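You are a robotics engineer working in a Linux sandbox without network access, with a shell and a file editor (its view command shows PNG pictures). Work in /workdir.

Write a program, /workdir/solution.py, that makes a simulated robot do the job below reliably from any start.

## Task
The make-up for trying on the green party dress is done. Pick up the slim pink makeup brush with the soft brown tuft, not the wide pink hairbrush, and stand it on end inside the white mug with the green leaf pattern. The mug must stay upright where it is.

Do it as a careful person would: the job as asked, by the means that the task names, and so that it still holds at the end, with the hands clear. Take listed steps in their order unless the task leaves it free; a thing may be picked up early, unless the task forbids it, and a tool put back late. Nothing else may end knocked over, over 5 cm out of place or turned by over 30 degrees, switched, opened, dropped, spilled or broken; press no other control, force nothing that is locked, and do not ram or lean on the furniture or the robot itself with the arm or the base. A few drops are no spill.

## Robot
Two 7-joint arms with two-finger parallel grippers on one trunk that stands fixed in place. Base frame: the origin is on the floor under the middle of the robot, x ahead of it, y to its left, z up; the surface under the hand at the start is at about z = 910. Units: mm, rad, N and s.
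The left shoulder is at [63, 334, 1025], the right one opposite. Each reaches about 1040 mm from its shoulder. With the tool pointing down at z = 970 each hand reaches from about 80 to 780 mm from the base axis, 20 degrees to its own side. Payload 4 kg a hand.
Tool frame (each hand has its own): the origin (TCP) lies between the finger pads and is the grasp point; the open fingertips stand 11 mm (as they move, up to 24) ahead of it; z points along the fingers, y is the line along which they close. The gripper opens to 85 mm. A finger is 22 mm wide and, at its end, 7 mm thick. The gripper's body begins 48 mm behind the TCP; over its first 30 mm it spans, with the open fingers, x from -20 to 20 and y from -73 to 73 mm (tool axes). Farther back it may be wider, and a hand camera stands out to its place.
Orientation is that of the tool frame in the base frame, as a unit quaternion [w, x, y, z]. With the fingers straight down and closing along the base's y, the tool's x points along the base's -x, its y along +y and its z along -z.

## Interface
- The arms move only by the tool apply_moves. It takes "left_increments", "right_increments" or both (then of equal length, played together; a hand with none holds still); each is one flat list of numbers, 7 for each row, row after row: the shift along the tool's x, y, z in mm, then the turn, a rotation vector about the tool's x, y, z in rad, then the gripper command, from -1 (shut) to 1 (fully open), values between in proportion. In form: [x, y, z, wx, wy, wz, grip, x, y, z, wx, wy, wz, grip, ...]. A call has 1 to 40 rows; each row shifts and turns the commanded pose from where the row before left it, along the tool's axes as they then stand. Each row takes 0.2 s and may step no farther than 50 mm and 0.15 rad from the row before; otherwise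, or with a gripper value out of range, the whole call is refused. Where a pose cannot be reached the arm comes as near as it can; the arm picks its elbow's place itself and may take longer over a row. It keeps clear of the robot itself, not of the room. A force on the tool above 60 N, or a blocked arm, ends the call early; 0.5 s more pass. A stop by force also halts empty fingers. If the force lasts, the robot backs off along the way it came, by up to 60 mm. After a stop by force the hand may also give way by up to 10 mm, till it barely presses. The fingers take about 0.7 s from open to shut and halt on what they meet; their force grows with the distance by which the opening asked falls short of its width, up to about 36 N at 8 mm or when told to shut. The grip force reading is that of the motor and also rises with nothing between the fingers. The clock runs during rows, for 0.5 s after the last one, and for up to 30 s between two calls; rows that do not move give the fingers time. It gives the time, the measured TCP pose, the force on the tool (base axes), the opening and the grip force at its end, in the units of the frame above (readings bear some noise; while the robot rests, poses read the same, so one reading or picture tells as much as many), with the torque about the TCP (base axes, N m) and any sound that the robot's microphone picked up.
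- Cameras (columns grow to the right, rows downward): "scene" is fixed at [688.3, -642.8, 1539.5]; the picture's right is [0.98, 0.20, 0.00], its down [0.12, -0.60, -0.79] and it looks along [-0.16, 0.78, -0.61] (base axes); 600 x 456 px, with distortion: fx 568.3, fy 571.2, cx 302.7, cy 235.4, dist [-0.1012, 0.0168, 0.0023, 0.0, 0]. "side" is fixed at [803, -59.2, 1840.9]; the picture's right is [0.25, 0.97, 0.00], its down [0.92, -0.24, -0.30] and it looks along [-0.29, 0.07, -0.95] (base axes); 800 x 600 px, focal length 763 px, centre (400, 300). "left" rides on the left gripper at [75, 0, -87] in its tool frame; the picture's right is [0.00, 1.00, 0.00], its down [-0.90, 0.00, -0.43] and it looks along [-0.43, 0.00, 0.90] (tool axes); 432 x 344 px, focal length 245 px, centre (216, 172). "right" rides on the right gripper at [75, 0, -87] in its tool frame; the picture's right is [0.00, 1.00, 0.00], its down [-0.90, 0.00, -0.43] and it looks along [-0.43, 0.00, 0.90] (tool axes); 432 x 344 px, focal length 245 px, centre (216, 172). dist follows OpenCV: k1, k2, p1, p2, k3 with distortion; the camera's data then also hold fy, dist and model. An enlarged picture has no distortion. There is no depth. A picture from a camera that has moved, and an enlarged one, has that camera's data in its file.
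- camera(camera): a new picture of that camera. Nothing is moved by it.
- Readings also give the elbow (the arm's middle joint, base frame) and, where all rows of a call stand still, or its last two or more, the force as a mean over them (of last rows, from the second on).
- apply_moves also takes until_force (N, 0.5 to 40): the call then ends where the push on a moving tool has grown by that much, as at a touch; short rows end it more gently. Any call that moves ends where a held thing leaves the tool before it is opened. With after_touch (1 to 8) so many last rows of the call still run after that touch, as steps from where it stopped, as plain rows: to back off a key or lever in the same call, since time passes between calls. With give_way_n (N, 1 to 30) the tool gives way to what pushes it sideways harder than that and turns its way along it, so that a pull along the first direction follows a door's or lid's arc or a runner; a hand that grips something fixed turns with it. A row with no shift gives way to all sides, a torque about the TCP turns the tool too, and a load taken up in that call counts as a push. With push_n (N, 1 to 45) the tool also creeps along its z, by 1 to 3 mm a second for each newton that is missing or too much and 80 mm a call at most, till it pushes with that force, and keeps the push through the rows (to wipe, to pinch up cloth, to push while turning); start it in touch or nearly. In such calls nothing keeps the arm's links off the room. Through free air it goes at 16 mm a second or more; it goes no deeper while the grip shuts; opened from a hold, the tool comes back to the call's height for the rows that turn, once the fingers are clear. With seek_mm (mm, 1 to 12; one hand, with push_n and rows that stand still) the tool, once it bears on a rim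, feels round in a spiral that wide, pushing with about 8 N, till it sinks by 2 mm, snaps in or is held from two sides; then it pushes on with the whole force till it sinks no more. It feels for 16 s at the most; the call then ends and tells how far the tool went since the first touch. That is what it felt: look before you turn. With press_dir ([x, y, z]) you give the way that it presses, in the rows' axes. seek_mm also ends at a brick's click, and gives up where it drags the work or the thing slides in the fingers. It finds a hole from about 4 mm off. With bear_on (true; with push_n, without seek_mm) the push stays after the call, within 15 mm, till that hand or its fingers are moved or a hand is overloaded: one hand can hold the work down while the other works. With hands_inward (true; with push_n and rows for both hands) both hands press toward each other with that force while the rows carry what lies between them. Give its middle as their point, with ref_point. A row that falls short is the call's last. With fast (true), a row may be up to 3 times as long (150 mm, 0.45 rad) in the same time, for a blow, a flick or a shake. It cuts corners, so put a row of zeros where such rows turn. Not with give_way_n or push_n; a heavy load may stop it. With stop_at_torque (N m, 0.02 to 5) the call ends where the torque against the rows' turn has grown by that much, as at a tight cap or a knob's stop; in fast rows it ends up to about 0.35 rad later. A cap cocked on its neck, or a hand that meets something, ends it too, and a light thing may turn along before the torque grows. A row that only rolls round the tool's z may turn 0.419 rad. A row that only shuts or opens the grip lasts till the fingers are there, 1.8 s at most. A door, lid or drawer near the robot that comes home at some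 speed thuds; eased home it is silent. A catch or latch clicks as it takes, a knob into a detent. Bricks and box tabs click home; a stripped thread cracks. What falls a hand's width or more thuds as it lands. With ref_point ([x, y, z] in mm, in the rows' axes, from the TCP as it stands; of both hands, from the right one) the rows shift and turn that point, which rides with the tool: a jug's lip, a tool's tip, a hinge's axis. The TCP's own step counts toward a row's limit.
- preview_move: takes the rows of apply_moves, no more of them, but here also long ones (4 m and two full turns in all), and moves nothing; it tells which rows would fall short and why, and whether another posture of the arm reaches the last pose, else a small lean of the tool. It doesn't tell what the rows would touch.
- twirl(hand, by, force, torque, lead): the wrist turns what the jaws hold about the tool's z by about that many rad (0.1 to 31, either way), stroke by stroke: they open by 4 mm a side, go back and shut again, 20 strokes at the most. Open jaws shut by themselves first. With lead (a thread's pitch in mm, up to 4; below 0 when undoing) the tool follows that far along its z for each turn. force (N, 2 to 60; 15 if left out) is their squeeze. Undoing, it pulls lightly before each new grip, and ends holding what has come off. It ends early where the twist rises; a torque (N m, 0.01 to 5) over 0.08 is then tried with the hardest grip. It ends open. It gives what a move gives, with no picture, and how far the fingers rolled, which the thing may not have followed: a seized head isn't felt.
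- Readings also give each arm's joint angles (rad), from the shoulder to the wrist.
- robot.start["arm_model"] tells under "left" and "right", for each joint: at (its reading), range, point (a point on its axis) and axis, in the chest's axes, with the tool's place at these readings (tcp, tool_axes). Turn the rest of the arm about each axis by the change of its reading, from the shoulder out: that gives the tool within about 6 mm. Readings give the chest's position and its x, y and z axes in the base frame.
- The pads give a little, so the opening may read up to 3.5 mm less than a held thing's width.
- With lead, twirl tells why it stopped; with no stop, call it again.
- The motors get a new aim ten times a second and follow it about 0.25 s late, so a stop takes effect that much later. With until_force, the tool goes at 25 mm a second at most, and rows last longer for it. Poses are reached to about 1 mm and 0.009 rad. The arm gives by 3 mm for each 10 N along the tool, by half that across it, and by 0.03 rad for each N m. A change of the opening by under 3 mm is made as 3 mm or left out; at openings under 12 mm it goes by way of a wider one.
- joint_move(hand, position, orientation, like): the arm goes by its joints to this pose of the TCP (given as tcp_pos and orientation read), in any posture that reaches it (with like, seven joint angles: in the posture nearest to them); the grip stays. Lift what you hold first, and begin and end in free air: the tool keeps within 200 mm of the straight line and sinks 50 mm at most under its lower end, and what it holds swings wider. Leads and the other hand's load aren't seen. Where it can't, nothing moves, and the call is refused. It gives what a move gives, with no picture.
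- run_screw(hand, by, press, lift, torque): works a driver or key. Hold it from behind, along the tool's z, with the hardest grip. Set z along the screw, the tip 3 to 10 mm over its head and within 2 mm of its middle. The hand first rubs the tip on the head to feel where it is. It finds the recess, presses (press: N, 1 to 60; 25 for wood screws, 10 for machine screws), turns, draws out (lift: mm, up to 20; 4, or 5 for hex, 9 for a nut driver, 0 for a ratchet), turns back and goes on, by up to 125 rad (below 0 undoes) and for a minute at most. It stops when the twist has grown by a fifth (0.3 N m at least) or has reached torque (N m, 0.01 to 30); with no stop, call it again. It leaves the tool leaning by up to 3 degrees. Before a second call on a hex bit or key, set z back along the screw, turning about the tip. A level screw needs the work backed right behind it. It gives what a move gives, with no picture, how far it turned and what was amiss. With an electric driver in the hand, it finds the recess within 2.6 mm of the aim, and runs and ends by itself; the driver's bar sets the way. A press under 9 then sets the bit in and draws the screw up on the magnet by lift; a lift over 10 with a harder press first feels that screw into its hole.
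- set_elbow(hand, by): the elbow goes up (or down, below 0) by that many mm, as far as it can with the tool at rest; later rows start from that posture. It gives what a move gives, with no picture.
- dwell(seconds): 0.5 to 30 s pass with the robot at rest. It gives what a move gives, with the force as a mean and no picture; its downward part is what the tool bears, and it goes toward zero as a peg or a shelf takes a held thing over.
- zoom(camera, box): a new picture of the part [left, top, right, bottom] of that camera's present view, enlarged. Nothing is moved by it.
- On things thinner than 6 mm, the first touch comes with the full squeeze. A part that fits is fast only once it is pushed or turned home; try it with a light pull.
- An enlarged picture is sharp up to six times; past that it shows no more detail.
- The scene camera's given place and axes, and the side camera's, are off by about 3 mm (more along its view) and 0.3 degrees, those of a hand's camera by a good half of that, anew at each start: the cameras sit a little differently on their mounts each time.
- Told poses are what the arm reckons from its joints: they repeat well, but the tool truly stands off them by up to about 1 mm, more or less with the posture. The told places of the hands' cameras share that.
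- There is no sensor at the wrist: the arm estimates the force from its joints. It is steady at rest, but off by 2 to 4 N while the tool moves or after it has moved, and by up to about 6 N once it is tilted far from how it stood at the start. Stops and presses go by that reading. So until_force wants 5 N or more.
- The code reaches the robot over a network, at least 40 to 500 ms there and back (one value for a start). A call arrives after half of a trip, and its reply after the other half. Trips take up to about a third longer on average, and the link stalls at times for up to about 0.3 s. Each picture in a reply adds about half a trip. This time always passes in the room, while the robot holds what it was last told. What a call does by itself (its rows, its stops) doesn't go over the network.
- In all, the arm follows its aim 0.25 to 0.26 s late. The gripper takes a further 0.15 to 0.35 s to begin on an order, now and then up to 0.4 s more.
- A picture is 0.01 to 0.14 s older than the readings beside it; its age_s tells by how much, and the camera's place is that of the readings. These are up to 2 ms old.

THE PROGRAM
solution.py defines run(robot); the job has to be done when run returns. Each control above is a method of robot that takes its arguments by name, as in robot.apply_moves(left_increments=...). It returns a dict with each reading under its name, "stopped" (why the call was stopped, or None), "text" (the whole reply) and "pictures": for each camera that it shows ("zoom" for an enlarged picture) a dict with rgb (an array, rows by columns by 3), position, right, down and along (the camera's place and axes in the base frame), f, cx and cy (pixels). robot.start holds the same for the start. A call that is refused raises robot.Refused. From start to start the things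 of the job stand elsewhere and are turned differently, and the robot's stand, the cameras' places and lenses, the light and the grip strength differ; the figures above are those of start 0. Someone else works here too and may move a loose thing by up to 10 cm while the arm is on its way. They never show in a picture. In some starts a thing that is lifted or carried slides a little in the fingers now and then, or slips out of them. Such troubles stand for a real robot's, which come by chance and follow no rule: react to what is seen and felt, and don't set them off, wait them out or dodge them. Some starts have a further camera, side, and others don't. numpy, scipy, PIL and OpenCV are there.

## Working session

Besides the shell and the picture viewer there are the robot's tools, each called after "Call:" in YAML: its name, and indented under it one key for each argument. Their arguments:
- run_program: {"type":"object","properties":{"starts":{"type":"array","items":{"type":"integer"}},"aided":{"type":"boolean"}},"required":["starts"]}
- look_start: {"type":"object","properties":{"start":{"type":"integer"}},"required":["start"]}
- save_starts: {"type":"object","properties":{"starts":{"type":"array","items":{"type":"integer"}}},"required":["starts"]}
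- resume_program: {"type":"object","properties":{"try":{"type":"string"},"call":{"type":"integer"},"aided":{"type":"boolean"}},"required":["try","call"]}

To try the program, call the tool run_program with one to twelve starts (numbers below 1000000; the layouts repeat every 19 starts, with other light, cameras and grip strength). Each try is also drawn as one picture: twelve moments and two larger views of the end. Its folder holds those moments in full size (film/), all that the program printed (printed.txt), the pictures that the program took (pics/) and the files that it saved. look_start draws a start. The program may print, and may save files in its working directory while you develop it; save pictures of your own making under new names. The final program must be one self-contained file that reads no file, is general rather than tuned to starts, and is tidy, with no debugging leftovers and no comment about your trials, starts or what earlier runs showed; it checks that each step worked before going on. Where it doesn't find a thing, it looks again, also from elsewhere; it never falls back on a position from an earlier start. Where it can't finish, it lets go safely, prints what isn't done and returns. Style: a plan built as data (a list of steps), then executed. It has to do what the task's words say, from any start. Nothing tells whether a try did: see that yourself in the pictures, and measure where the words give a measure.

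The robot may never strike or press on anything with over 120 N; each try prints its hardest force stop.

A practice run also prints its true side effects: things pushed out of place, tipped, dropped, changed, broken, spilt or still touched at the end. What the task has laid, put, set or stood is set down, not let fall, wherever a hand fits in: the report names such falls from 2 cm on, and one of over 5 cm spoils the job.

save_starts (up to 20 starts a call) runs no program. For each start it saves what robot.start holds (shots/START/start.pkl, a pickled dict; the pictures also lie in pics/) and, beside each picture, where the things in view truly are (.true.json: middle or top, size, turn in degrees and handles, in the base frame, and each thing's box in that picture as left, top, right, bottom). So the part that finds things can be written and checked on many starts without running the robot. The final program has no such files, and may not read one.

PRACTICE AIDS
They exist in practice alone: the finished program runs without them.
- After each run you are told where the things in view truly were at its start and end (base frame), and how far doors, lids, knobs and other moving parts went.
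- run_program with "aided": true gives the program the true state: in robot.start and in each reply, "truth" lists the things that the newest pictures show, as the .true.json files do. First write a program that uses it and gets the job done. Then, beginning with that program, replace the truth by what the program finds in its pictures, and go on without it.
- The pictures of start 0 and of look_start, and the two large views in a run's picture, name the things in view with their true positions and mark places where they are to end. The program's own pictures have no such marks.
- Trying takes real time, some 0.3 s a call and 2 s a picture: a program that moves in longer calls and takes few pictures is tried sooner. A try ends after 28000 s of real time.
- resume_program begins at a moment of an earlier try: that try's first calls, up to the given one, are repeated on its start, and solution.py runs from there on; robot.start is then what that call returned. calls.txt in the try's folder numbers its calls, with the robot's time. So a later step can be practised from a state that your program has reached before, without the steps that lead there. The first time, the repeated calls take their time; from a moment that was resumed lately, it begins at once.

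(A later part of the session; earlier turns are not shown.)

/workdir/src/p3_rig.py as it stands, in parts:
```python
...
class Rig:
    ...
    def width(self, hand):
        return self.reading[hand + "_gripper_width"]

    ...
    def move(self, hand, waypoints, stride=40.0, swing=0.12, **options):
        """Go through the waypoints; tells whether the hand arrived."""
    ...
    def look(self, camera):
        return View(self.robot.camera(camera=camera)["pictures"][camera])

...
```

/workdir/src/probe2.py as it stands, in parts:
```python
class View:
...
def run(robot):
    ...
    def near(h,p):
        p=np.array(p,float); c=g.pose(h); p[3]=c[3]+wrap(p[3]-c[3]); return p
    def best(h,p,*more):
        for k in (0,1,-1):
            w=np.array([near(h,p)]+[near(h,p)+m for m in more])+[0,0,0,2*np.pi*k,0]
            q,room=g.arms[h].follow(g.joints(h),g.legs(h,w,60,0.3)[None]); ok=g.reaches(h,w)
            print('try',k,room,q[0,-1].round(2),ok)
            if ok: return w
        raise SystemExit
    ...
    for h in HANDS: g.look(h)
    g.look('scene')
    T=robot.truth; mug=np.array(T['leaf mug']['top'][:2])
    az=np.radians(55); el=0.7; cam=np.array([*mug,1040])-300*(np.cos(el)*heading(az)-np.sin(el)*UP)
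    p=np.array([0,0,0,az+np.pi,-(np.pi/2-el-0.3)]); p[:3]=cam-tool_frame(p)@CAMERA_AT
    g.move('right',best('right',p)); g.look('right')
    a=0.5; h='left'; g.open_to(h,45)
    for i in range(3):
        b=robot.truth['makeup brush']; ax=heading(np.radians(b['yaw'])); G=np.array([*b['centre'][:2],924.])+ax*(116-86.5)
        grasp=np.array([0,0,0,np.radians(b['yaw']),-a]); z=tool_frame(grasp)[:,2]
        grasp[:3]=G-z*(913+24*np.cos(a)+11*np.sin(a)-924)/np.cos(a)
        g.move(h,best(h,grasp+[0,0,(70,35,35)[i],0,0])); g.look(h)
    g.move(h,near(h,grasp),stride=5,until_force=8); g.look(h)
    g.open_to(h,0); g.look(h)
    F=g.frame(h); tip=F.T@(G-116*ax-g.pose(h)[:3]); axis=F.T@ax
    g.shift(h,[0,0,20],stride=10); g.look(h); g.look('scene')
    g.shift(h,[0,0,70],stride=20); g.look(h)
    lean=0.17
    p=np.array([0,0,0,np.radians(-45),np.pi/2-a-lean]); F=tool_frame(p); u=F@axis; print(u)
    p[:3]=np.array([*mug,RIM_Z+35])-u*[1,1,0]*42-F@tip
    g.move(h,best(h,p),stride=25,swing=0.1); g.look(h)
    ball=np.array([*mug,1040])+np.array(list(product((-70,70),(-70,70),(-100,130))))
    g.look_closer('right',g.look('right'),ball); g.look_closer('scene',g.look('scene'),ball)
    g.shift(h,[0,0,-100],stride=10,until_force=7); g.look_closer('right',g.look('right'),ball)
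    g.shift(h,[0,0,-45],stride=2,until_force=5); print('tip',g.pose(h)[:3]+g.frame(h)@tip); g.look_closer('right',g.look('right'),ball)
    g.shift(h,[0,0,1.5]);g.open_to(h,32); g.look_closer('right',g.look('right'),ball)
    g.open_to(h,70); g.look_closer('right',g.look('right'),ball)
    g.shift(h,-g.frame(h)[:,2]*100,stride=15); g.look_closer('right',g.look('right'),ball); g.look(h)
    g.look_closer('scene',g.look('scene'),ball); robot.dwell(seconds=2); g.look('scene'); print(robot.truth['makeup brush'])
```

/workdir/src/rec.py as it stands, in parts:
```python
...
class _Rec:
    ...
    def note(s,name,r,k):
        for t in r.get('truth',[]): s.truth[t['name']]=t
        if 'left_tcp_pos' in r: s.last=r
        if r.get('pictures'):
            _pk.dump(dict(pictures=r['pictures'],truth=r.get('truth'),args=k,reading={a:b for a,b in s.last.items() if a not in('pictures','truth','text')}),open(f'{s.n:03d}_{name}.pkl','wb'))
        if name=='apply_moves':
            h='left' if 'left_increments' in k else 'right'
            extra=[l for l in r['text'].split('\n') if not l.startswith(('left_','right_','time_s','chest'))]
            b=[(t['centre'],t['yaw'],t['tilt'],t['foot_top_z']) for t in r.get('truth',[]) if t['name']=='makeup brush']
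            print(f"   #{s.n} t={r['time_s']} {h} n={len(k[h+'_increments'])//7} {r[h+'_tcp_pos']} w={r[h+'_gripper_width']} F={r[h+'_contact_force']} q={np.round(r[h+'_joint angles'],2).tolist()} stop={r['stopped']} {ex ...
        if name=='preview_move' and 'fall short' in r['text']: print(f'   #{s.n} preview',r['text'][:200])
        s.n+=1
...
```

Call:
run_program:
  starts: [10]
  aided: true

```text
start 10: the program ran to its end; ended at 44 s after 56 calls; force stops 0; side effects: none; picture: runs/005_start10/film.png
truly, at the start (base frame, mm): makeup brush middle [437.0, 178.0, 926.0], turned 3.0 degrees; leaf mug top [459.0, -100.0, 916.0], turned 157.0 degrees; leaf-pattern mug middle [442.0, -93.0, 960.0], turned 157.0 degrees; delivery note middle [420.0, 270.0, 911.0], its own corners [[361.0, 329.0, 910.0], [342.0, 241.0, 910.0], [479.0, 211.0, 910.0], [498.0, 299.0, 910.0]], 100% lying open; wide steel dish middle [560.0, -320.0, 930.0], turned 180.0 degrees
truly, at the end (base frame, mm): makeup brush middle [434.0, 147.0, 916.0], turned 4.0 degrees; leaf mug top [459.0, -100.0, 916.0], turned 157.0 degrees; leaf-pattern mug middle [442.0, -93.0, 960.0], turned 157.0 degrees; delivery note middle [420.0, 270.0, 911.0], its own corners [[361.0, 329.0, 910.0], [342.0, 241.0, 910.0], [479.0, 211.0, 910.0], [498.0, 299.0, 910.0]], 100% lying open; gift box lid middle [750.0, 10.0, 1007.0], turned -165.0 degrees; gift box middle [750.0, 10.0, 958.0], turned -165.0 degrees; wide steel dish middle [560.0, -320.0, 930.0], turned 180.0 degrees
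 1, [930.0, 962.0])]
   #27 t=22.0 left n=4 [473.8, 180.4, 1030.3] w=21.1 F=[-1.0, 1.9, -2.1] q=[0.26, 0.69, 0.03, 1.03, -0.16, 1.9, -0.3] stop=None ["left joints allow a turn about the tool's z of: [4.014, -3.142]"] [([437.0, 178.0, 1016.0], 3.0, 1, [1000.0, 1032.0])]
[ 0.1214835  -0.11878958  0.98545969]
try 0 [0.31820006] [ 0.7   0.1  -0.16  1.74  0.17  0.41 -0.19] True
   #30 t=23.8 left n=17 [468.6, 81.3, 1079.3] w=0.0 F=[-0.6, 1.4, 0.0] q=[0.52, 0.41, -0.03, 1.24, 0.01, 1.5, -0.31] stop=stopped in row 7 (left hand): the held thing left the tool; the commanded pose is now the measured one ["left joints allow a turn about the tool's z of: [4.189, -2.967]", 'stopped in row 7 (left hand): the held thing left the tool; the commanded pose is now the measured one'] [([433.0, 101.0, 928.0], -9.0, 18, [908.0, 948.0])]
   #36 t=28.8 left n=10 [468.4, 81.3, 978.9] w=0.0 F=[-0.1, 0.8, 0.2] q=[0.52, 0.46, -0.04, 1.48, 0.01, 1.21, -0.31] stop=None ["left joints allow a turn about the tool's z of: [4.363, -3.665]"] [([431.0, 102.0, 925.0], -9.0, 18, [905.0, 945.0])]
   #39 t=34.2 left n=23 [468.8, 81.1, 933.7] w=0.0 F=[-1.7, 0.9, 1.0] q=[0.52, 0.51, -0.04, 1.56, 0.02, 1.08, -0.31] stop=None ["left joints allow a turn about the tool's z of: [4.189, -3.665]"] [([432.0, 107.0, 925.0], -6.0, 18, [905.0, 945.0])]
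tip [370.72636613 105.87744043 861.54020401]
   #42 t=35.1 left n=1 [468.8, 81.4, 934.7] w=0.0 F=[-1.7, 1.3, -0.3] q=[0.52, 0.51, -0.04, 1.56, 0.02, 1.08, -0.31] stop=None ["left joints allow a turn about the tool's z of: [4.189, -3.665]"] [([432.0, 107.0, 925.0], -6.0, 18, [905.0, 945.0])]
   #43 t=36.9 left n=3 [468.8, 81.4, 934.7] w=31.9 F=[-1.6, 1.3, -0.3] q=[0.52, 0.51, -0.04, 1.56, 0.02, 1.08, -0.31] stop=None ["left joints allow a turn about the tool's z of: [4.189, -3.665]"] [([434.0, 147.0, 916.0], 4.0, 161, [885.0, 948.0])]
   #46 t=38.8 left n=3 [468.8, 81.4, 934.7] w=70.0 F=[-1.7, 1.3, -0.2] q=[0.52, 0.51, -0.04, 1.56, 0.02, 1.08, -0.31] stop=None ["left joints allow a turn about the tool's z of: [4.189, -3.665]"] [([434.0, 147.0, 916.0], 4.0, 160, [885.0, 948.0])]
   #49 t=41.0 left n=7 [468.7, 80.5, 1035.4] w=70.0 F=[-1.1, 0.0, -1.0] q=[0.52, 0.42, -0.04, 1.35, 0.01, 1.37, -0.31] stop=None ["left joints allow a turn about the tool's z of: [4.189, -3.665]"] [([434.0, 147.0, 916.0], 4.0, 160, [885.0, 948.0])]
{'name': 'makeup brush', 'centre': [434.0, 147.0, 916.0], 'size': [173.0, 31.0, 31.0], 'yaw': 4.0, 'tilt': 160, 'foot_top_z': [885.0, 948.0]}
```

```bash
cd /workdir; sed -i 's/if not l.startswith((/if not l.startswith(("left joints","right joints","stopped in",/' src/rec.py; cat > sheet.py <<'E'
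import sys,pickle,glob,cv2,numpy as np
d=sys.argv[1]; ims=[]
for n in sys.argv[2:]:
    f=glob.glob(f'{d}/{int(n):03d}_*.pkl')[0]; r=pickle.load(open(f,'rb'))
    for c,p in r['pictures'].items():
        im=cv2.resize(p['rgb'][...,::-1],(432,344),interpolation=cv2.INTER_AREA); cv2.putText(im,f'{n} {c}',(5,20),0,.6,(0,255,255),2); ims.append(im)
cols=min(4,len(ims))
while len(ims)%cols: ims.append(np.zeros_like(ims[0]))
cv2.imwrite('/workdir/v.png',np.vstack([np.hstack(ims[i:i+cols]) for i in range(0,len(ims),cols)]))
E
head -24 runs/005_start10/printed.txt | sed 's/\["left joints[^"]*"\]//; s/\["right joints[^"]*"\]//' | cut -c1-230; ls runs/005_start10/*.pkl | xargs -n1 basename | tr '\n' ' '; python3 sheet.py runs/005_start10 3 4 8 12 18 21 23 25 26 28 31 35
```

```text
   #1 t=1.3 right n=3 [400.1, -190.4, 1230.1] w=85.2 F=[1.0, 1.9, 1.4] q=[0.53, -0.08, -0.0, 1.4, 0.17, 1.52, 2.63] stop=None  [([437.0, 178.0, 926.0], 3.0, 0, [910.0, 941.0])]
   #2 t=2.5 left n=3 [401.1, 190.6, 1230.3] w=85.2 F=[-1.2, 0.7, -0.2] q=[0.19, -0.07, -0.3, 1.39, 0.14, 1.52, 2.66] stop=None  [([437.0, 178.0, 926.0], 3.0, 0, [910.0, 941.0])]
try 0 [-1.] [ 1.69 -0.6   0.83  1.71  0.38  1.27  3.05] True
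   #7 t=5.6 right n=9 [390.3, -196.6, 1200.3] w=85.2 F=[1.3, 1.6, -0.6] q=[1.89, -0.73, 0.78, 1.71, 0.57, 1.38, 3.06] stop=None  [([437.0, 178.0, 926.0], 3.0, 0, [910.0, 941.0])]
   #9 t=7.5 left n=3 [400.3, 190.0, 1230.2] w=45.1 F=[-1.4, 0.6, 0.1] q=[0.19, -0.07, -0.31, 1.39, 0.15, 1.51, 2.66] stop=None  [([437.0, 178.0, 926.0], 3.0, 0, [910.0, 941.0])]
   #10 preview left hand would fall short: row 4, 5, 6, 7 (row 4: joint 6, 7 at its end (1 is at the shoulder); short by 23.0 mm and 0.314 rad; another posture of the arm reaches the last pose)
try 0 [-1.] [-0.05  1.7  -2.74  0.37  1.    2.04  3.05] False
try 1 [0.11050942] [ 0.25  0.71  0.02  1.07 -0.15  1.84 -0.29] True
   #12 t=13.6 left n=27 [474.4, 178.5, 1008.7] w=45.1 F=[-1.8, 2.1, -0.6] q=[0.26, 0.7, 0.04, 1.08, -0.17, 1.84, -0.29] stop=None  [([437.0, 178.0, 926.0], 3.0, 0, [910.0, 941.0])]
try 0 [0.28899834] [ 0.26  0.73  0.03  1.14 -0.16  1.75 -0.27] True
   #15 t=14.5 left n=1 [474.5, 180.2, 975.1] w=45.1 F=[-0.7, 0.6, 0.3] q=[0.26, 0.73, 0.04, 1.14, -0.16, 1.76, -0.27] stop=None  [([437.0, 178.0, 926.0], 3.0, 0, [910.0, 941.0])]
try 0 [0.28907244] [ 0.26  0.73  0.03  1.14 -0.16  1.75 -0.27] True
   #18 t=15.5 left n=1 [475.6, 180.0, 973.6] w=45.1 F=[-0.3, 0.9, -1.0] q=[0.26, 0.73, 0.04, 1.14, -0.16, 1.75, -0.28] stop=None  [([437.0, 178.0, 926.0], 3.0, 0, [910.0, 941.0])]
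   #20 t=17.5 left n=7 [473.7, 179.7, 939.5] w=45.1 F=[-1.5, 1.8, -1.6] q=[0.26, 0.76, 0.03, 1.21, -0.16, 1.66, -0.26] stop=None  [([437.0, 178.0, 926.0], 3.0, 0, [910.0, 941.0])]
   #22 t=19.4 left n=3 [473.7, 179.6, 939.9] w=21.1 F=[-1.4, 1.7, -1.4] q=[0.26, 0.75, 0.03, 1.21, -0.16, 1.66, -0.26] stop=None  [([437.0, 178.0, 926.0], 2.0, 1, [910.0, 942.0])]
   #24 t=20.4 left n=2 [473.8, 179.8, 959.9] w=21.1 F=[-1.7, 1.8, -0.7] q=[0.26, 0.74, 0.04, 1.17, -0.16, 1.72, -0.27] stop=None  [([437.0, 178.0, 946.0], 2.0, 1, [930.0, 962.0])]
   #27 t=22.0 left n=4 [473.8, 180.4, 1030.3] w=21.1 F=[-1.0, 1.9, -2.1] q=[0.26, 0.69, 0.03, 1.03, -0.16, 1.9, -0.3] stop=None  [([437.0, 178.0, 1016.0], 3.0, 1, [1000.0, 1032.0])]
[ 0.1214835  -0.11878958  0.98545969]
try 0 [0.31820006] [ 0.7   0.1  -0.16  1.74  0.17  0.41 -0.19] True
   #30 t=23.8 left n=17 [468.6, 81.3, 1079.3] w=0.0 F=[-0.6, 1.4, 0.0] q=[0.52, 0.41, -0.03, 1.24, 0.01, 1.5, -0.31] stop=stopped in row 7 (left hand): the held thing left the tool; the commanded pose is now the measured one ["lef
   #36 t=28.8 left n=10 [468.4, 81.3, 978.9] w=0.0 F=[-0.1, 0.8, 0.2] q=[0.52, 0.46, -0.04, 1.48, 0.01, 1.21, -0.31] stop=None  [([431.0, 102.0, 925.0], -9.0, 18, [905.0, 945.0])]
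   #39 t=34.2 left n=23 [468.8, 81.1, 933.7] w=0.0 F=[-1.7, 0.9, 1.0] q=[0.52, 0.51, -0.04, 1.56, 0.02, 1.08, -0.31] stop=None  [([432.0, 107.0, 925.0], -6.0, 18, [905.0, 945.0])]
tip [370.72636613 105.87744043 861.54020401]
   #42 t=35.1 left n=1 [468.8, 81.4, 934.7] w=0.0 F=[-1.7, 1.3, -0.3] q=[0.52, 0.51, -0.04, 1.56, 0.02, 1.08, -0.31] stop=None  [([432.0, 107.0, 925.0], -6.0, 18, [905.0, 945.0])]
000_start.pkl 003_camera.pkl 004_camera.pkl 005_camera.pkl 008_camera.pkl 013_camera.pkl 016_camera.pkl 019_camera.pkl 021_camera.pkl 023_camera.pkl 025_camera.pkl 026_camera.pkl 028_camera.pkl 031_camera.pkl 032_camera.pkl 033_zoom.pkl 034_camera.pkl 035_zoom.pkl 037_camera.pkl 038_zoom.pkl 040_camera.pkl 041_zoom.pkl 044_camera.pkl 045_zoom.pkl 047_camera.pkl 048_zoom.pkl 050_camera.pkl 051_zoom.pkl 052_camera.pkl 053_camera.pkl 054_zoom.pkl 056_camera.pkl Traceback (most recent call last):
  File "/workdir/sheet.py", line 4, in <module>
    f=glob.glob(f'{d}/{int(n):03d}_*.pkl')[0]; r=pickle.load(open(f,'rb'))
      ~~~~~~~~~~~~~~~~~~~~~~~~~~~~~~~~~~~~^^^
IndexError: list index out of range
```

View /workdir/v.png

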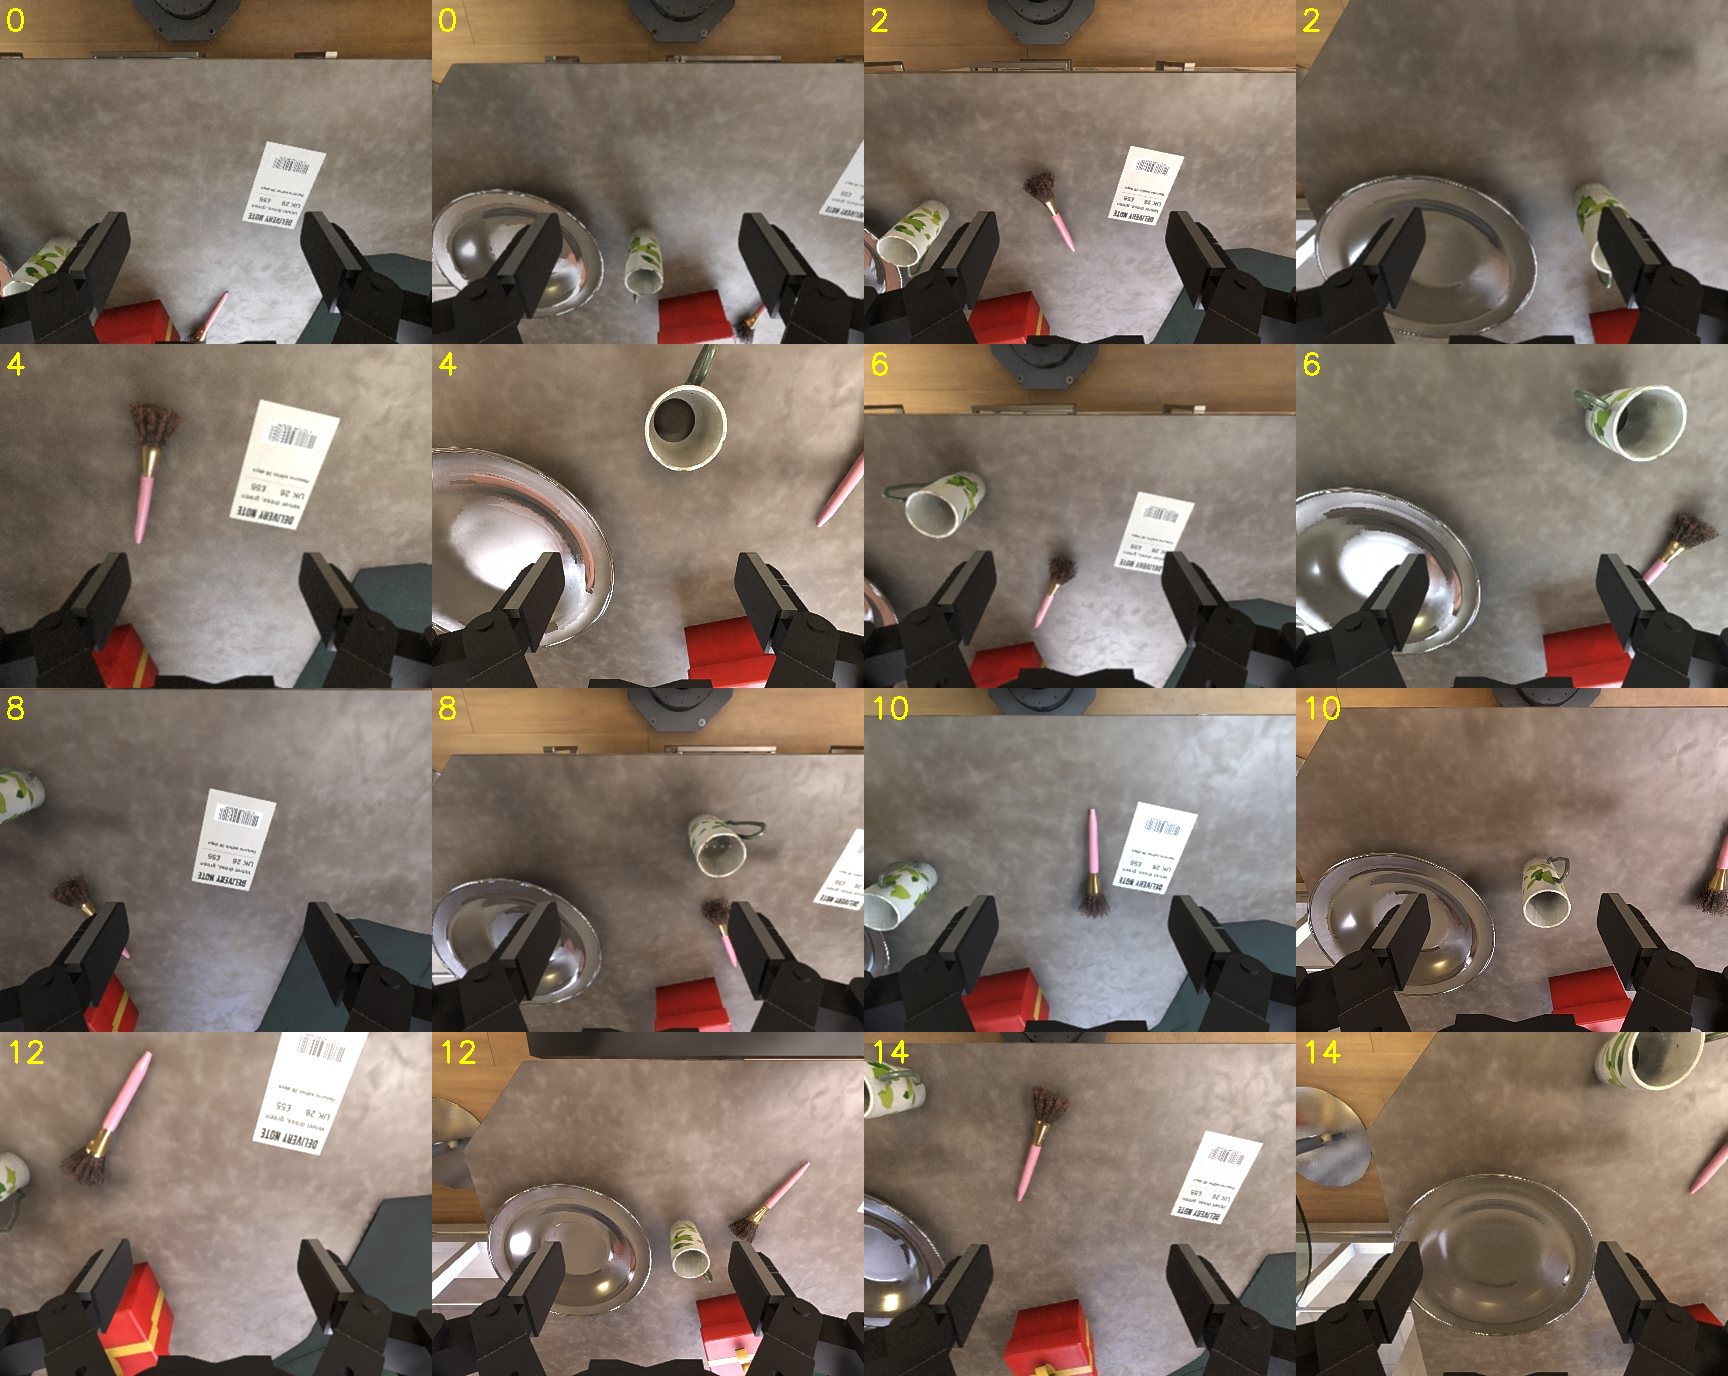

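```bash
cd /workdir; python3 sheet.py runs/005_start10 3 4 8 13 19 21 23 26 28 31 35 54
```

```text
(no output)
```

View /workdir/v.png

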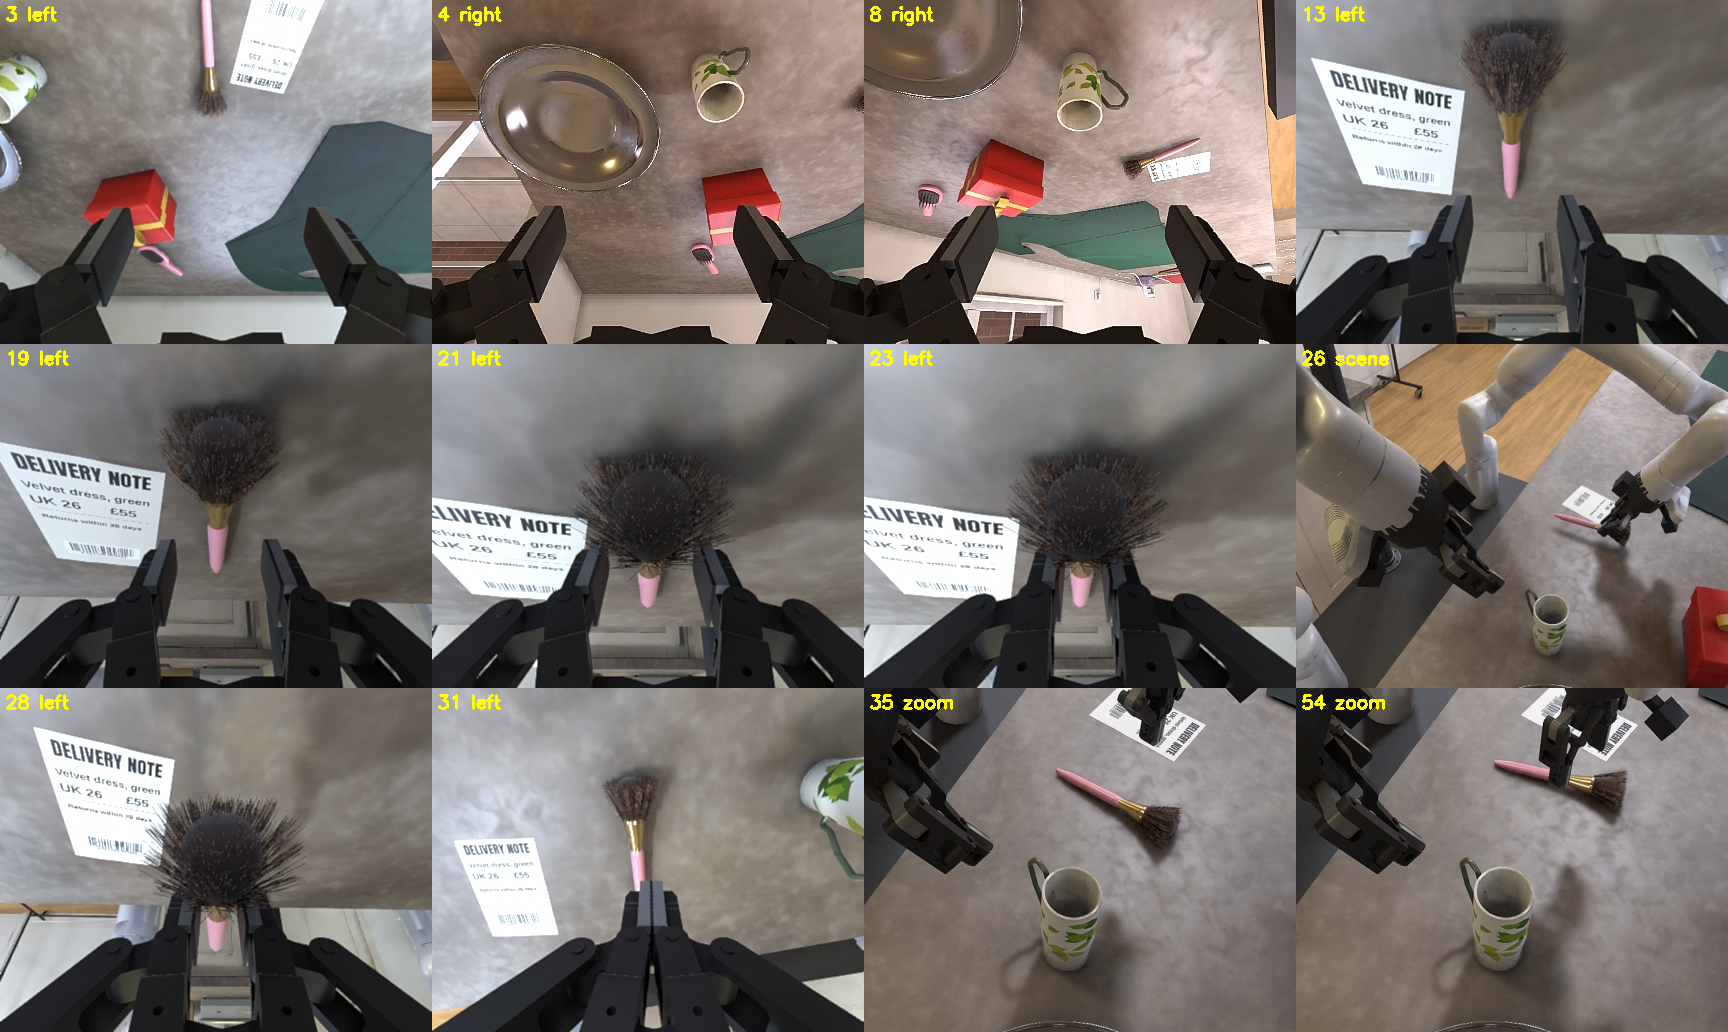

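```bash
cd /workdir/src; python3 - <<'E'
s=open('probe2.py').read()
s=s.replace("g.move(h,best(h,p),stride=25,swing=0.1); g.look(h)","g.move(h,best(h,p),stride=25,swing=0.1); g.look(h)\n    if g.width(h)<5: return")
s=s.replace("g.move(h,near(h,grasp),stride=5,until_force=8)","g.move(h,near(h,grasp)-[0,0,1,0,0],stride=5,until_force=8)")
s=s.replace("print('try',k,room,q[0,-1].round(2),ok)","pass").replace("b=robot.truth['makeup brush']; ax","b=robot.truth['makeup brush']; ax")
open('probe2.py','w').write(s)
E
cat p0_head.py p2_kin.py p3_rig.py rec.py probe2.py > ../solution.py
```

```text
(no output)
```

Call:
run_program:
  starts: [29,48,67]
  aided: true

```text
start 29: the program ran to its end; ended at 74 s after 56 calls; force stops 0; side effects: none; picture: runs/006_start29/film.png
truly, at the start (base frame, mm): makeup brush middle [437.0, 178.0, 926.0], turned 3.0 degrees; leaf mug top [459.0, -100.0, 916.0], turned 157.0 degrees; leaf-pattern mug middle [442.0, -93.0, 960.0], turned 157.0 degrees; delivery note middle [420.0, 270.0, 911.0], its own corners [[361.0, 328.0, 910.0], [342.0, 240.0, 910.0], [479.0, 211.0, 910.0], [498.0, 299.0, 910.0]], 100% lying open; wide steel dish middle [560.0, -320.0, 930.0], turned 180.0 degrees
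truly, at the end (base frame, mm): makeup brush middle [464.0, -107.0, 999.0], turned -51.0 degrees; leaf mug top [459.0, -100.0, 916.0], turned 157.0 degrees; leaf-pattern mug middle [442.0, -93.0, 960.0], turned 157.0 degrees; wide steel dish middle [560.0, -320.0, 930.0], turned 180.0 degrees; gift box lid middle [750.0, 10.0, 1007.0], turned -165.0 degrees; delivery note middle [420.0, 270.0, 911.0], its own corners [[361.0, 328.0, 910.0], [342.0, 240.0, 910.0], [479.0, 211.0, 910.0], [498.0, 299.0, 910.0]], 100% lying open; gift box middle [750.0, 10.0, 958.0], turned -165.0 degrees
 stop=None [] [([437.0, 178.0, 926.0], 3.0, 0, [910.0, 941.0])]
   #20 t=26.9 left n=8 [475.9, 180.2, 939.3] w=45.3 F=[-0.4, -0.6, -1.4] q=[0.38, 0.76, 0.26, 1.21, -0.28, 1.69, -0.16] stop=None [] [([437.0, 178.0, 926.0], 3.0, 0, [910.0, 941.0])]
   #22 t=29.6 left n=3 [475.7, 180.1, 939.2] w=21.6 F=[-0.5, -0.4, -1.3] q=[0.38, 0.76, 0.26, 1.21, -0.28, 1.68, -0.16] stop=None [] [([437.0, 178.0, 926.0], 3.0, 0, [910.0, 941.0])]
   #24 t=31.7 left n=2 [475.2, 180.7, 959.8] w=21.6 F=[0.0, -1.2, -2.9] q=[0.38, 0.75, 0.26, 1.17, -0.27, 1.74, -0.17] stop=None [] [([436.0, 179.0, 946.0], 3.0, 1, [930.0, 963.0])]
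   #27 t=34.8 left n=4 [475.7, 180.6, 1029.4] w=21.6 F=[-0.7, -1.3, -3.7] q=[0.36, 0.7, 0.26, 1.03, -0.27, 1.92, -0.2] stop=None [] [([437.0, 179.0, 1016.0], 3.0, 0, [1000.0, 1032.0])]
[ 0.12183181 -0.12395275  0.98478055]
   #30 t=40.5 left n=17 [456.9, -99.8, 1170.3] w=21.6 F=[1.9, 0.1, -1.0] q=[0.89, 0.09, 0.04, 1.74, 0.12, 0.41, -0.15] stop=None [] [([462.0, -104.0, 1130.0], -49.0, 80, [1042.0, 1218.0])]
   #36 t=49.0 left n=10 [457.4, -100.2, 1069.7] w=21.6 F=[0.2, -1.1, 0.1] q=[0.98, 0.2, 0.15, 1.97, 0.24, 0.08, -0.29] stop=None [] [([462.0, -104.0, 1029.0], -49.0, 80, [941.0, 1117.0])]
   #39 t=54.9 left n=23 [457.1, -100.3, 1043.5] w=21.6 F=[1.2, -0.7, 1.4] q=[1.02, 0.24, 0.21, 2.03, 0.23, -0.03, -0.29] stop=stopped in row 18 (left hand): the force on the tool changed by as much as was asked; the commanded pose now lies on the row's line, as far along as the tool got [] [([462.0, -105.0, 1003.0], -47.0, 80, [915.0, 1091.0])]
tip [452.99931998 -96.67261955 917.44304944]
   #42 t=57.5 left n=1 [457.5, -100.5, 1044.5] w=21.6 F=[1.0, -0.5, -0.4] q=[1.02, 0.24, 0.2, 2.02, 0.23, -0.0, -0.29] stop=None [] [([462.0, -105.0, 1004.0], -49.0, 79, [916.0, 1092.0])]
   #43 t=59.5 left n=3 [457.4, -100.4, 1044.6] w=32.4 F=[1.0, -0.5, -0.1] q=[1.02, 0.23, 0.2, 2.02, 0.23, -0.01, -0.29] stop=None [] [([464.0, -107.0, 999.0], -51.0, 65, [914.0, 1085.0])]
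   #46 t=63.0 left n=3 [457.4, -100.4, 1044.5] w=70.4 F=[1.0, -0.5, -0.2] q=[1.02, 0.23, 0.2, 2.02, 0.23, -0.01, -0.29] stop=None [] [([464.0, -107.0, 999.0], -51.0, 65, [914.0, 1085.0])]
   #49 t=66.7 left n=7 [401.5, -44.2, 1107.6] w=70.4 F=[0.6, -1.1, -0.8] q=[1.18, -0.04, 0.3, 2.09, 0.42, 0.21, -0.46] stop=None [] [([464.0, -107.0, 999.0], -51.0, 65, [914.0, 1085.0])]
{'name': 'makeup brush', 'centre': [464.0, -107.0, 999.0], 'size': [173.0, 31.0, 31.0], 'yaw': -51.0, 'tilt': 65, 'foot_top_z': [914.0, 1085.0]}

start 48: the program ran to its end; ended at 46 s after 56 calls; force stops 0; side effects: none; picture: runs/006_start48/film.png
truly, at the start (base frame, mm): makeup brush middle [437.0, 178.0, 926.0], turned 3.0 degrees; leaf mug top [459.0, -100.0, 916.0], turned 157.0 degrees; leaf-pattern mug middle [442.0, -93.0, 960.0], turned 157.0 degrees; delivery note middle [420.0, 270.0, 911.0], its own corners [[361.0, 328.0, 910.0], [342.0, 240.0, 910.0], [479.0, 211.0, 910.0], [498.0, 299.0, 910.0]], 100% lying open; wide steel dish middle [560.0, -320.0, 930.0], turned 180.0 degrees; gift box lid middle [750.0, 10.0, 1007.0], turned -165.0 degrees; gift box middle [750.0, 10.0, 958.0], turned -165.0 degrees
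truly, at the end (base frame, mm): makeup brush middle [463.0, -107.0, 1000.0], turned -53.0 degrees; leaf mug top [459.0, -100.0, 916.0], turned 157.0 degrees; leaf-pattern mug middle [442.0, -93.0, 960.0], turned 157.0 degrees; wide steel dish middle [560.0, -320.0, 930.0], turned 180.0 degrees; gift box lid middle [750.0, 10.0, 1007.0], turned -165.0 degrees; delivery note middle [420.0, 270.0, 911.0], its own corners [[361.0, 328.0, 910.0], [342.0, 240.0, 910.0], [479.0, 211.0, 910.0], [498.0, 299.0, 910.0]], 100% lying open; gift box middle [750.0, 10.0, 958.0], turned -165.0 degrees
46] stop=None [] [([437.0, 178.0, 926.0], 3.0, 0, [910.0, 941.0])]
   #20 t=18.8 left n=8 [474.1, 179.7, 938.0] w=45.2 F=[-1.5, 2.8, 0.0] q=[0.07, 0.8, -0.36, 1.19, 0.05, 1.65, -0.45] stop=None [] [([437.0, 178.0, 926.0], 3.0, 0, [910.0, 941.0])]
   #22 t=20.6 left n=3 [474.2, 179.6, 938.1] w=21.6 F=[-1.5, 2.8, 0.3] q=[0.07, 0.79, -0.36, 1.19, 0.05, 1.65, -0.45] stop=None [] [([437.0, 178.0, 926.0], 3.0, 0, [910.0, 941.0])]
   #24 t=21.7 left n=2 [473.9, 179.6, 958.9] w=21.6 F=[-1.1, 2.1, -1.8] q=[0.07, 0.77, -0.36, 1.16, 0.04, 1.7, -0.45] stop=None [] [([437.0, 178.0, 947.0], 3.0, 0, [931.0, 962.0])]
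   #27 t=23.2 left n=4 [474.5, 179.4, 1028.7] w=21.6 F=[-1.5, 2.6, -1.5] q=[0.09, 0.73, -0.36, 1.02, 0.02, 1.89, -0.47] stop=None [] [([437.0, 178.0, 1016.0], 3.0, 0, [1001.0, 1032.0])]
[ 0.11647216 -0.11789135  0.98617233]
   #30 t=27.4 left n=17 [458.1, -99.2, 1170.7] w=21.6 F=[2.6, -0.5, -1.2] q=[0.32, 0.13, -0.59, 1.72, 0.32, 0.42, -0.32] stop=None [] [([462.0, -103.0, 1132.0], -46.0, 80, [1044.0, 1220.0])]
   #36 t=32.5 left n=10 [459.1, -99.2, 1069.7] w=21.6 F=[1.9, -0.4, 0.2] q=[0.72, 0.2, -0.15, 1.96, 0.8, 0.11, -0.82] stop=None [] [([464.0, -103.0, 1031.0], -49.0, 80, [943.0, 1119.0])]
   #39 t=36.8 left n=23 [459.3, -99.7, 1041.5] w=21.6 F=[2.2, -0.7, 2.3] q=[1.04, 0.24, 0.24, 2.02, 0.87, -0.02, -0.93] stop=stopped in row 18 (left hand): the force on the tool changed by as much as was asked; the commanded pose now lies on the row's line, as far along as the tool got [] [([464.0, -104.0, 1003.0], -49.0, 80, [915.0, 1091.0])]
tip [455.03385634 -94.64894084 917.14159198]
   #42 t=37.7 left n=1 [459.1, -99.6, 1042.7] w=21.6 F=[2.2, -1.0, 1.9] q=[1.03, 0.24, 0.23, 2.02, 0.87, -0.02, -0.93] stop=None [] [([464.0, -103.0, 1004.0], -49.0, 80, [916.0, 1092.0])]
   #43 t=39.2 left n=3 [459.2, -99.2, 1043.3] w=32.1 F=[2.8, -0.9, 1.5] q=[1.03, 0.24, 0.22, 2.02, 0.87, -0.02, -0.93] stop=None [] [([463.0, -107.0, 1000.0], -53.0, 65, [914.0, 1085.0])]
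   #46 t=41.2 left n=3 [459.2, -99.2, 1043.3] w=70.0 F=[2.8, -1.0, 1.7] q=[1.03, 0.24, 0.22, 2.02, 0.87, -0.02, -0.93] stop=None [] [([463.0, -107.0, 1000.0], -53.0, 65, [914.0, 1085.0])]
   #49 t=43.3 left n=7 [403.8, -43.8, 1105.2] w=70.0 F=[2.4, 0.1, 1.3] q=[0.59, -0.02, -0.26, 2.08, 0.28, 0.18, -0.32] stop=None [] [([463.0, -107.0, 1000.0], -53.0, 65, [914.0, 1085.0])]
{'name': 'makeup brush', 'centre': [463.0, -107.0, 1000.0], 'size': [173.0, 31.0, 31.0], 'yaw': -53.0, 'tilt': 65, 'foot_top_z': [914.0, 1085.0]}

start 67: the program ran to its end; ended at 74 s after 56 calls; force stops 0; side effects: none; picture: runs/006_start67/film.png
truly, at the start (base frame, mm): makeup brush middle [437.0, 178.0, 926.0], turned 3.0 degrees; leaf mug top [459.0, -100.0, 916.0], turned 157.0 degrees; delivery note middle [420.0, 270.0, 911.0], its own corners [[361.0, 328.0, 910.0], [342.0, 240.0, 910.0], [479.0, 211.0, 910.0], [498.0, 299.0, 910.0]], 100% lying open; leaf-pattern mug middle [442.0, -93.0, 960.0], turned 157.0 degrees; wide steel dish middle [560.0, -320.0, 930.0], turned 180.0 degrees; cutlery chest top drawer middle [441.0, 52.0, 770.0], slid to 0.0 (shut 0.0, open 400.0); gift box lid middle [750.0, 10.0, 1007.0], turned -165.0 degrees; gift box middle [750.0, 10.0, 958.0], turned -165.0 degrees
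truly, at the end (base frame, mm): makeup brush middle [463.0, -107.0, 1000.0], turned -52.0 degrees; leaf mug top [459.0, -100.0, 916.0], turned 157.0 degrees; leaf-pattern mug middle [442.0, -93.0, 960.0], turned 157.0 degrees; wide steel dish middle [560.0, -320.0, 930.0], turned 180.0 degrees; cutlery chest top drawer middle [441.0, 52.0, 770.0], slid to 0.0 (shut 0.0, open 400.0); gift box lid middle [750.0, 10.0, 1007.0], turned -165.0 degrees; delivery note middle [420.0, 270.0, 911.0], its own corners [[361.0, 328.0, 910.0], [342.0, 240.0, 910.0], [479.0, 211.0, 910.0], [498.0, 299.0, 910.0]], 100% lying open; gift box middle [750.0, 10.0, 958.0], turned -165.0 degrees
truly, parts that move: cutlery chest top drawer slides from 0 (shut) to 400 (open) mm: 0 at the start, 0 to 0 on the way, 0 at the end
 926.0], 3.0, 0, [910.0, 941.0])]
   #20 t=27.1 left n=8 [474.8, 179.5, 939.2] w=45.2 F=[1.4, -2.2, -0.5] q=[-2.49, -0.94, -2.12, 1.18, -0.67, 1.89, 0.22] stop=None [] [([437.0, 178.0, 926.0], 3.0, 0, [910.0, 941.0])]
   #22 t=30.0 left n=3 [474.7, 179.5, 939.2] w=21.2 F=[1.2, -2.3, -0.4] q=[-2.49, -0.94, -2.12, 1.18, -0.67, 1.89, 0.22] stop=None [] [([437.0, 178.0, 926.0], 3.0, 0, [910.0, 941.0])]
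   #24 t=32.0 left n=2 [474.7, 179.5, 959.2] w=21.2 F=[1.6, -1.8, -1.3] q=[-2.49, -0.92, -2.11, 1.15, -0.66, 1.93, 0.22] stop=None [] [([437.0, 178.0, 946.0], 3.0, 0, [930.0, 961.0])]
   #27 t=35.1 left n=4 [474.9, 179.9, 1029.3] w=21.2 F=[0.9, -1.0, -1.6] q=[-2.56, -0.82, -2.24, 1.01, -0.56, 2.05, 0.1] stop=None [] [([437.0, 179.0, 1016.0], 3.0, 0, [1000.0, 1031.0])]
[ 0.11642686 -0.12398981  0.98542951]
   #30 t=40.7 left n=17 [457.8, -99.6, 1170.0] w=21.2 F=[0.3, -2.3, -2.3] q=[-1.55, -0.17, -2.19, 1.72, -0.44, 0.45, 0.38] stop=None [] [([463.0, -104.0, 1130.0], -49.0, 80, [1042.0, 1218.0])]
   #36 t=49.1 left n=10 [458.6, -99.0, 1070.8] w=21.2 F=[-2.5, -1.8, -0.6] q=[-1.99, -0.22, -2.69, 1.96, -0.95, 0.14, 0.92] stop=None [] [([464.0, -103.0, 1031.0], -49.0, 80, [943.0, 1119.0])]
   #39 t=55.0 left n=23 [458.6, -100.7, 1042.9] w=21.2 F=[-1.3, -3.0, -0.9] q=[-1.87, -0.29, -2.54, 2.0, -1.62, 0.18, 1.56] stop=stopped in row 18 (left hand): the force on the tool changed by as much as was asked; the commanded pose now lies on the row's line, as far along as the tool got [] [([464.0, -104.0, 1003.0], -48.0, 80, [915.0, 1091.0])]
tip [454.64861985 -95.78653869 917.90473064]
   #42 t=57.6 left n=1 [457.9, -99.9, 1043.6] w=21.2 F=[-0.4, -2.0, -3.1] q=[-1.84, -0.29, -2.5, 2.0, -1.62, 0.18, 1.56] stop=None [] [([463.0, -103.0, 1004.0], -51.0, 80, [916.0, 1092.0])]
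   #43 t=59.6 left n=3 [458.3, -99.8, 1044.6] w=31.6 F=[-0.3, -2.4, -2.8] q=[-1.84, -0.29, -2.5, 2.0, -1.61, 0.18, 1.54] stop=None [] [([463.0, -107.0, 1000.0], -52.0, 65, [914.0, 1085.0])]
   #46 t=63.1 left n=3 [458.3, -99.8, 1044.6] w=70.4 F=[-0.3, -2.3, -2.8] q=[-1.84, -0.29, -2.5, 2.0, -1.61, 0.18, 1.54] stop=None [] [([463.0, -107.0, 1000.0], -52.0, 65, [914.0, 1085.0])]
   #49 t=67.0 left n=7 [402.3, -44.2, 1105.7] w=70.4 F=[-0.7, -1.6, -3.5] q=[-0.72, -0.09, -1.45, 2.06, -0.51, 0.21, 0.46] stop=None [] [([463.0, -107.0, 1000.0], -52.0, 65, [914.0, 1085.0])]
{'name': 'makeup brush', 'centre': [463.0, -107.0, 1000.0], 'size': [173.0, 31.0, 31.0], 'yaw': -52.0, 'tilt': 65, 'foot_top_z': [914.0, 1085.0]}
```

```bash
cd /workdir; python3 sheet.py runs/006_start29 33 35 41 51 52 54 31 56; head -12 runs/006_start67/printed.txt | cut -c1-200
```

```text
   #1 t=1.4 right n=3 [400.3, -190.3, 1230.6] w=85.2 F=[0.4, -0.5, 1.4] q=[0.54, -0.08, 0.01, 1.4, 0.17, 1.52, 2.63] stop=None [] [([437.0, 178.0, 926.0], 3.0, 0, [910.0, 941.0])]
   #2 t=3.2 left n=3 [399.4, 189.9, 1230.8] w=85.2 F=[0.7, -0.4, -1.8] q=[-0.74, -0.15, -1.03, 1.38, -0.02, 1.5, 2.84] stop=None [] [([437.0, 178.0, 926.0], 3.0, 0, [910.0, 941.0])]
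   #7 t=9.0 right n=9 [390.4, -197.0, 1199.9] w=85.2 F=[1.0, -1.1, 0.9] q=[1.89, -0.73, 0.78, 1.71, 0.57, 1.37, 3.06] stop=None [] [([437.0, 178.0, 926.0], 3.0, 0, [910.0, 941.0])]
   #9 t=11.8 left n=3 [399.6, 190.2, 1230.5] w=45.2 F=[1.4, -0.8, -1.5] q=[-0.74, -0.14, -1.03, 1.38, -0.02, 1.5, 2.83] stop=None [] [([437.0, 178.0, 926.0], 3.0, 0, [910.0, 941.0])]
   #10 preview left hand would fall short: row 4, 5, 6, 7 (row 4: joint 6, 7 at its end (1 is at the shoulder); short by 24.0 mm and 0.314 rad; another posture of the arm reaches the last pose)
   #12 t=19.2 left n=27 [475.1, 181.3, 1008.0] w=45.2 F=[0.4, -2.6, -1.8] q=[-2.52, -0.88, -2.1, 1.05, -0.64, 2.05, 0.18] stop=None [] [([437.0, 178.0, 926.0], 3.0, 0, [910.0, 941.0])]
   #15 t=21.5 left n=1 [474.6, 179.7, 974.9] w=45.2 F=[0.8, -3.0, -1.0] q=[-2.49, -0.91, -2.1, 1.12, -0.65, 1.97, 0.22] stop=None [] [([437.0, 178.0, 926.0], 3.0, 0, [910.0, 941.0])]
   #18 t=23.8 left n=1 [475.4, 179.7, 974.0] w=45.2 F=[0.8, -3.1, -0.2] q=[-2.49, -0.91, -2.1, 1.12, -0.65, 1.97, 0.22] stop=None [] [([437.0, 178.0, 926.0], 3.0, 0, [910.0, 941.0])]
   #20 t=27.1 left n=8 [474.8, 179.5, 939.2] w=45.2 F=[1.4, -2.2, -0.5] q=[-2.49, -0.94, -2.12, 1.18, -0.67, 1.89, 0.22] stop=None [] [([437.0, 178.0, 926.0], 3.0, 0, [910.0, 941.0])]
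   #22 t=30.0 left n=3 [474.7, 179.5, 939.2] w=21.2 F=[1.2, -2.3, -0.4] q=[-2.49, -0.94, -2.12, 1.18, -0.67, 1.89, 0.22] stop=None [] [([437.0, 178.0, 926.0], 3.0, 0, [910.0, 941.0])]
   #24 t=32.0 left n=2 [474.7, 179.5, 959.2] w=21.2 F=[1.6, -1.8, -1.3] q=[-2.49, -0.92, -2.11, 1.15, -0.66, 1.93, 0.22] stop=None [] [([437.0, 178.0, 946.0], 3.0, 0, [930.0, 961.0])]
   #27 t=35.1 left n=4 [474.9, 179.9, 1029.3] w=21.2 F=[0.9, -1.0, -1.6] q=[-2.56, -0.82, -2.24, 1.01, -0.56, 2.05, 0.1] stop=None [] [([437.0, 179.0, 1016.0], 3.0, 0, [1000.0, 1031.0])]
```

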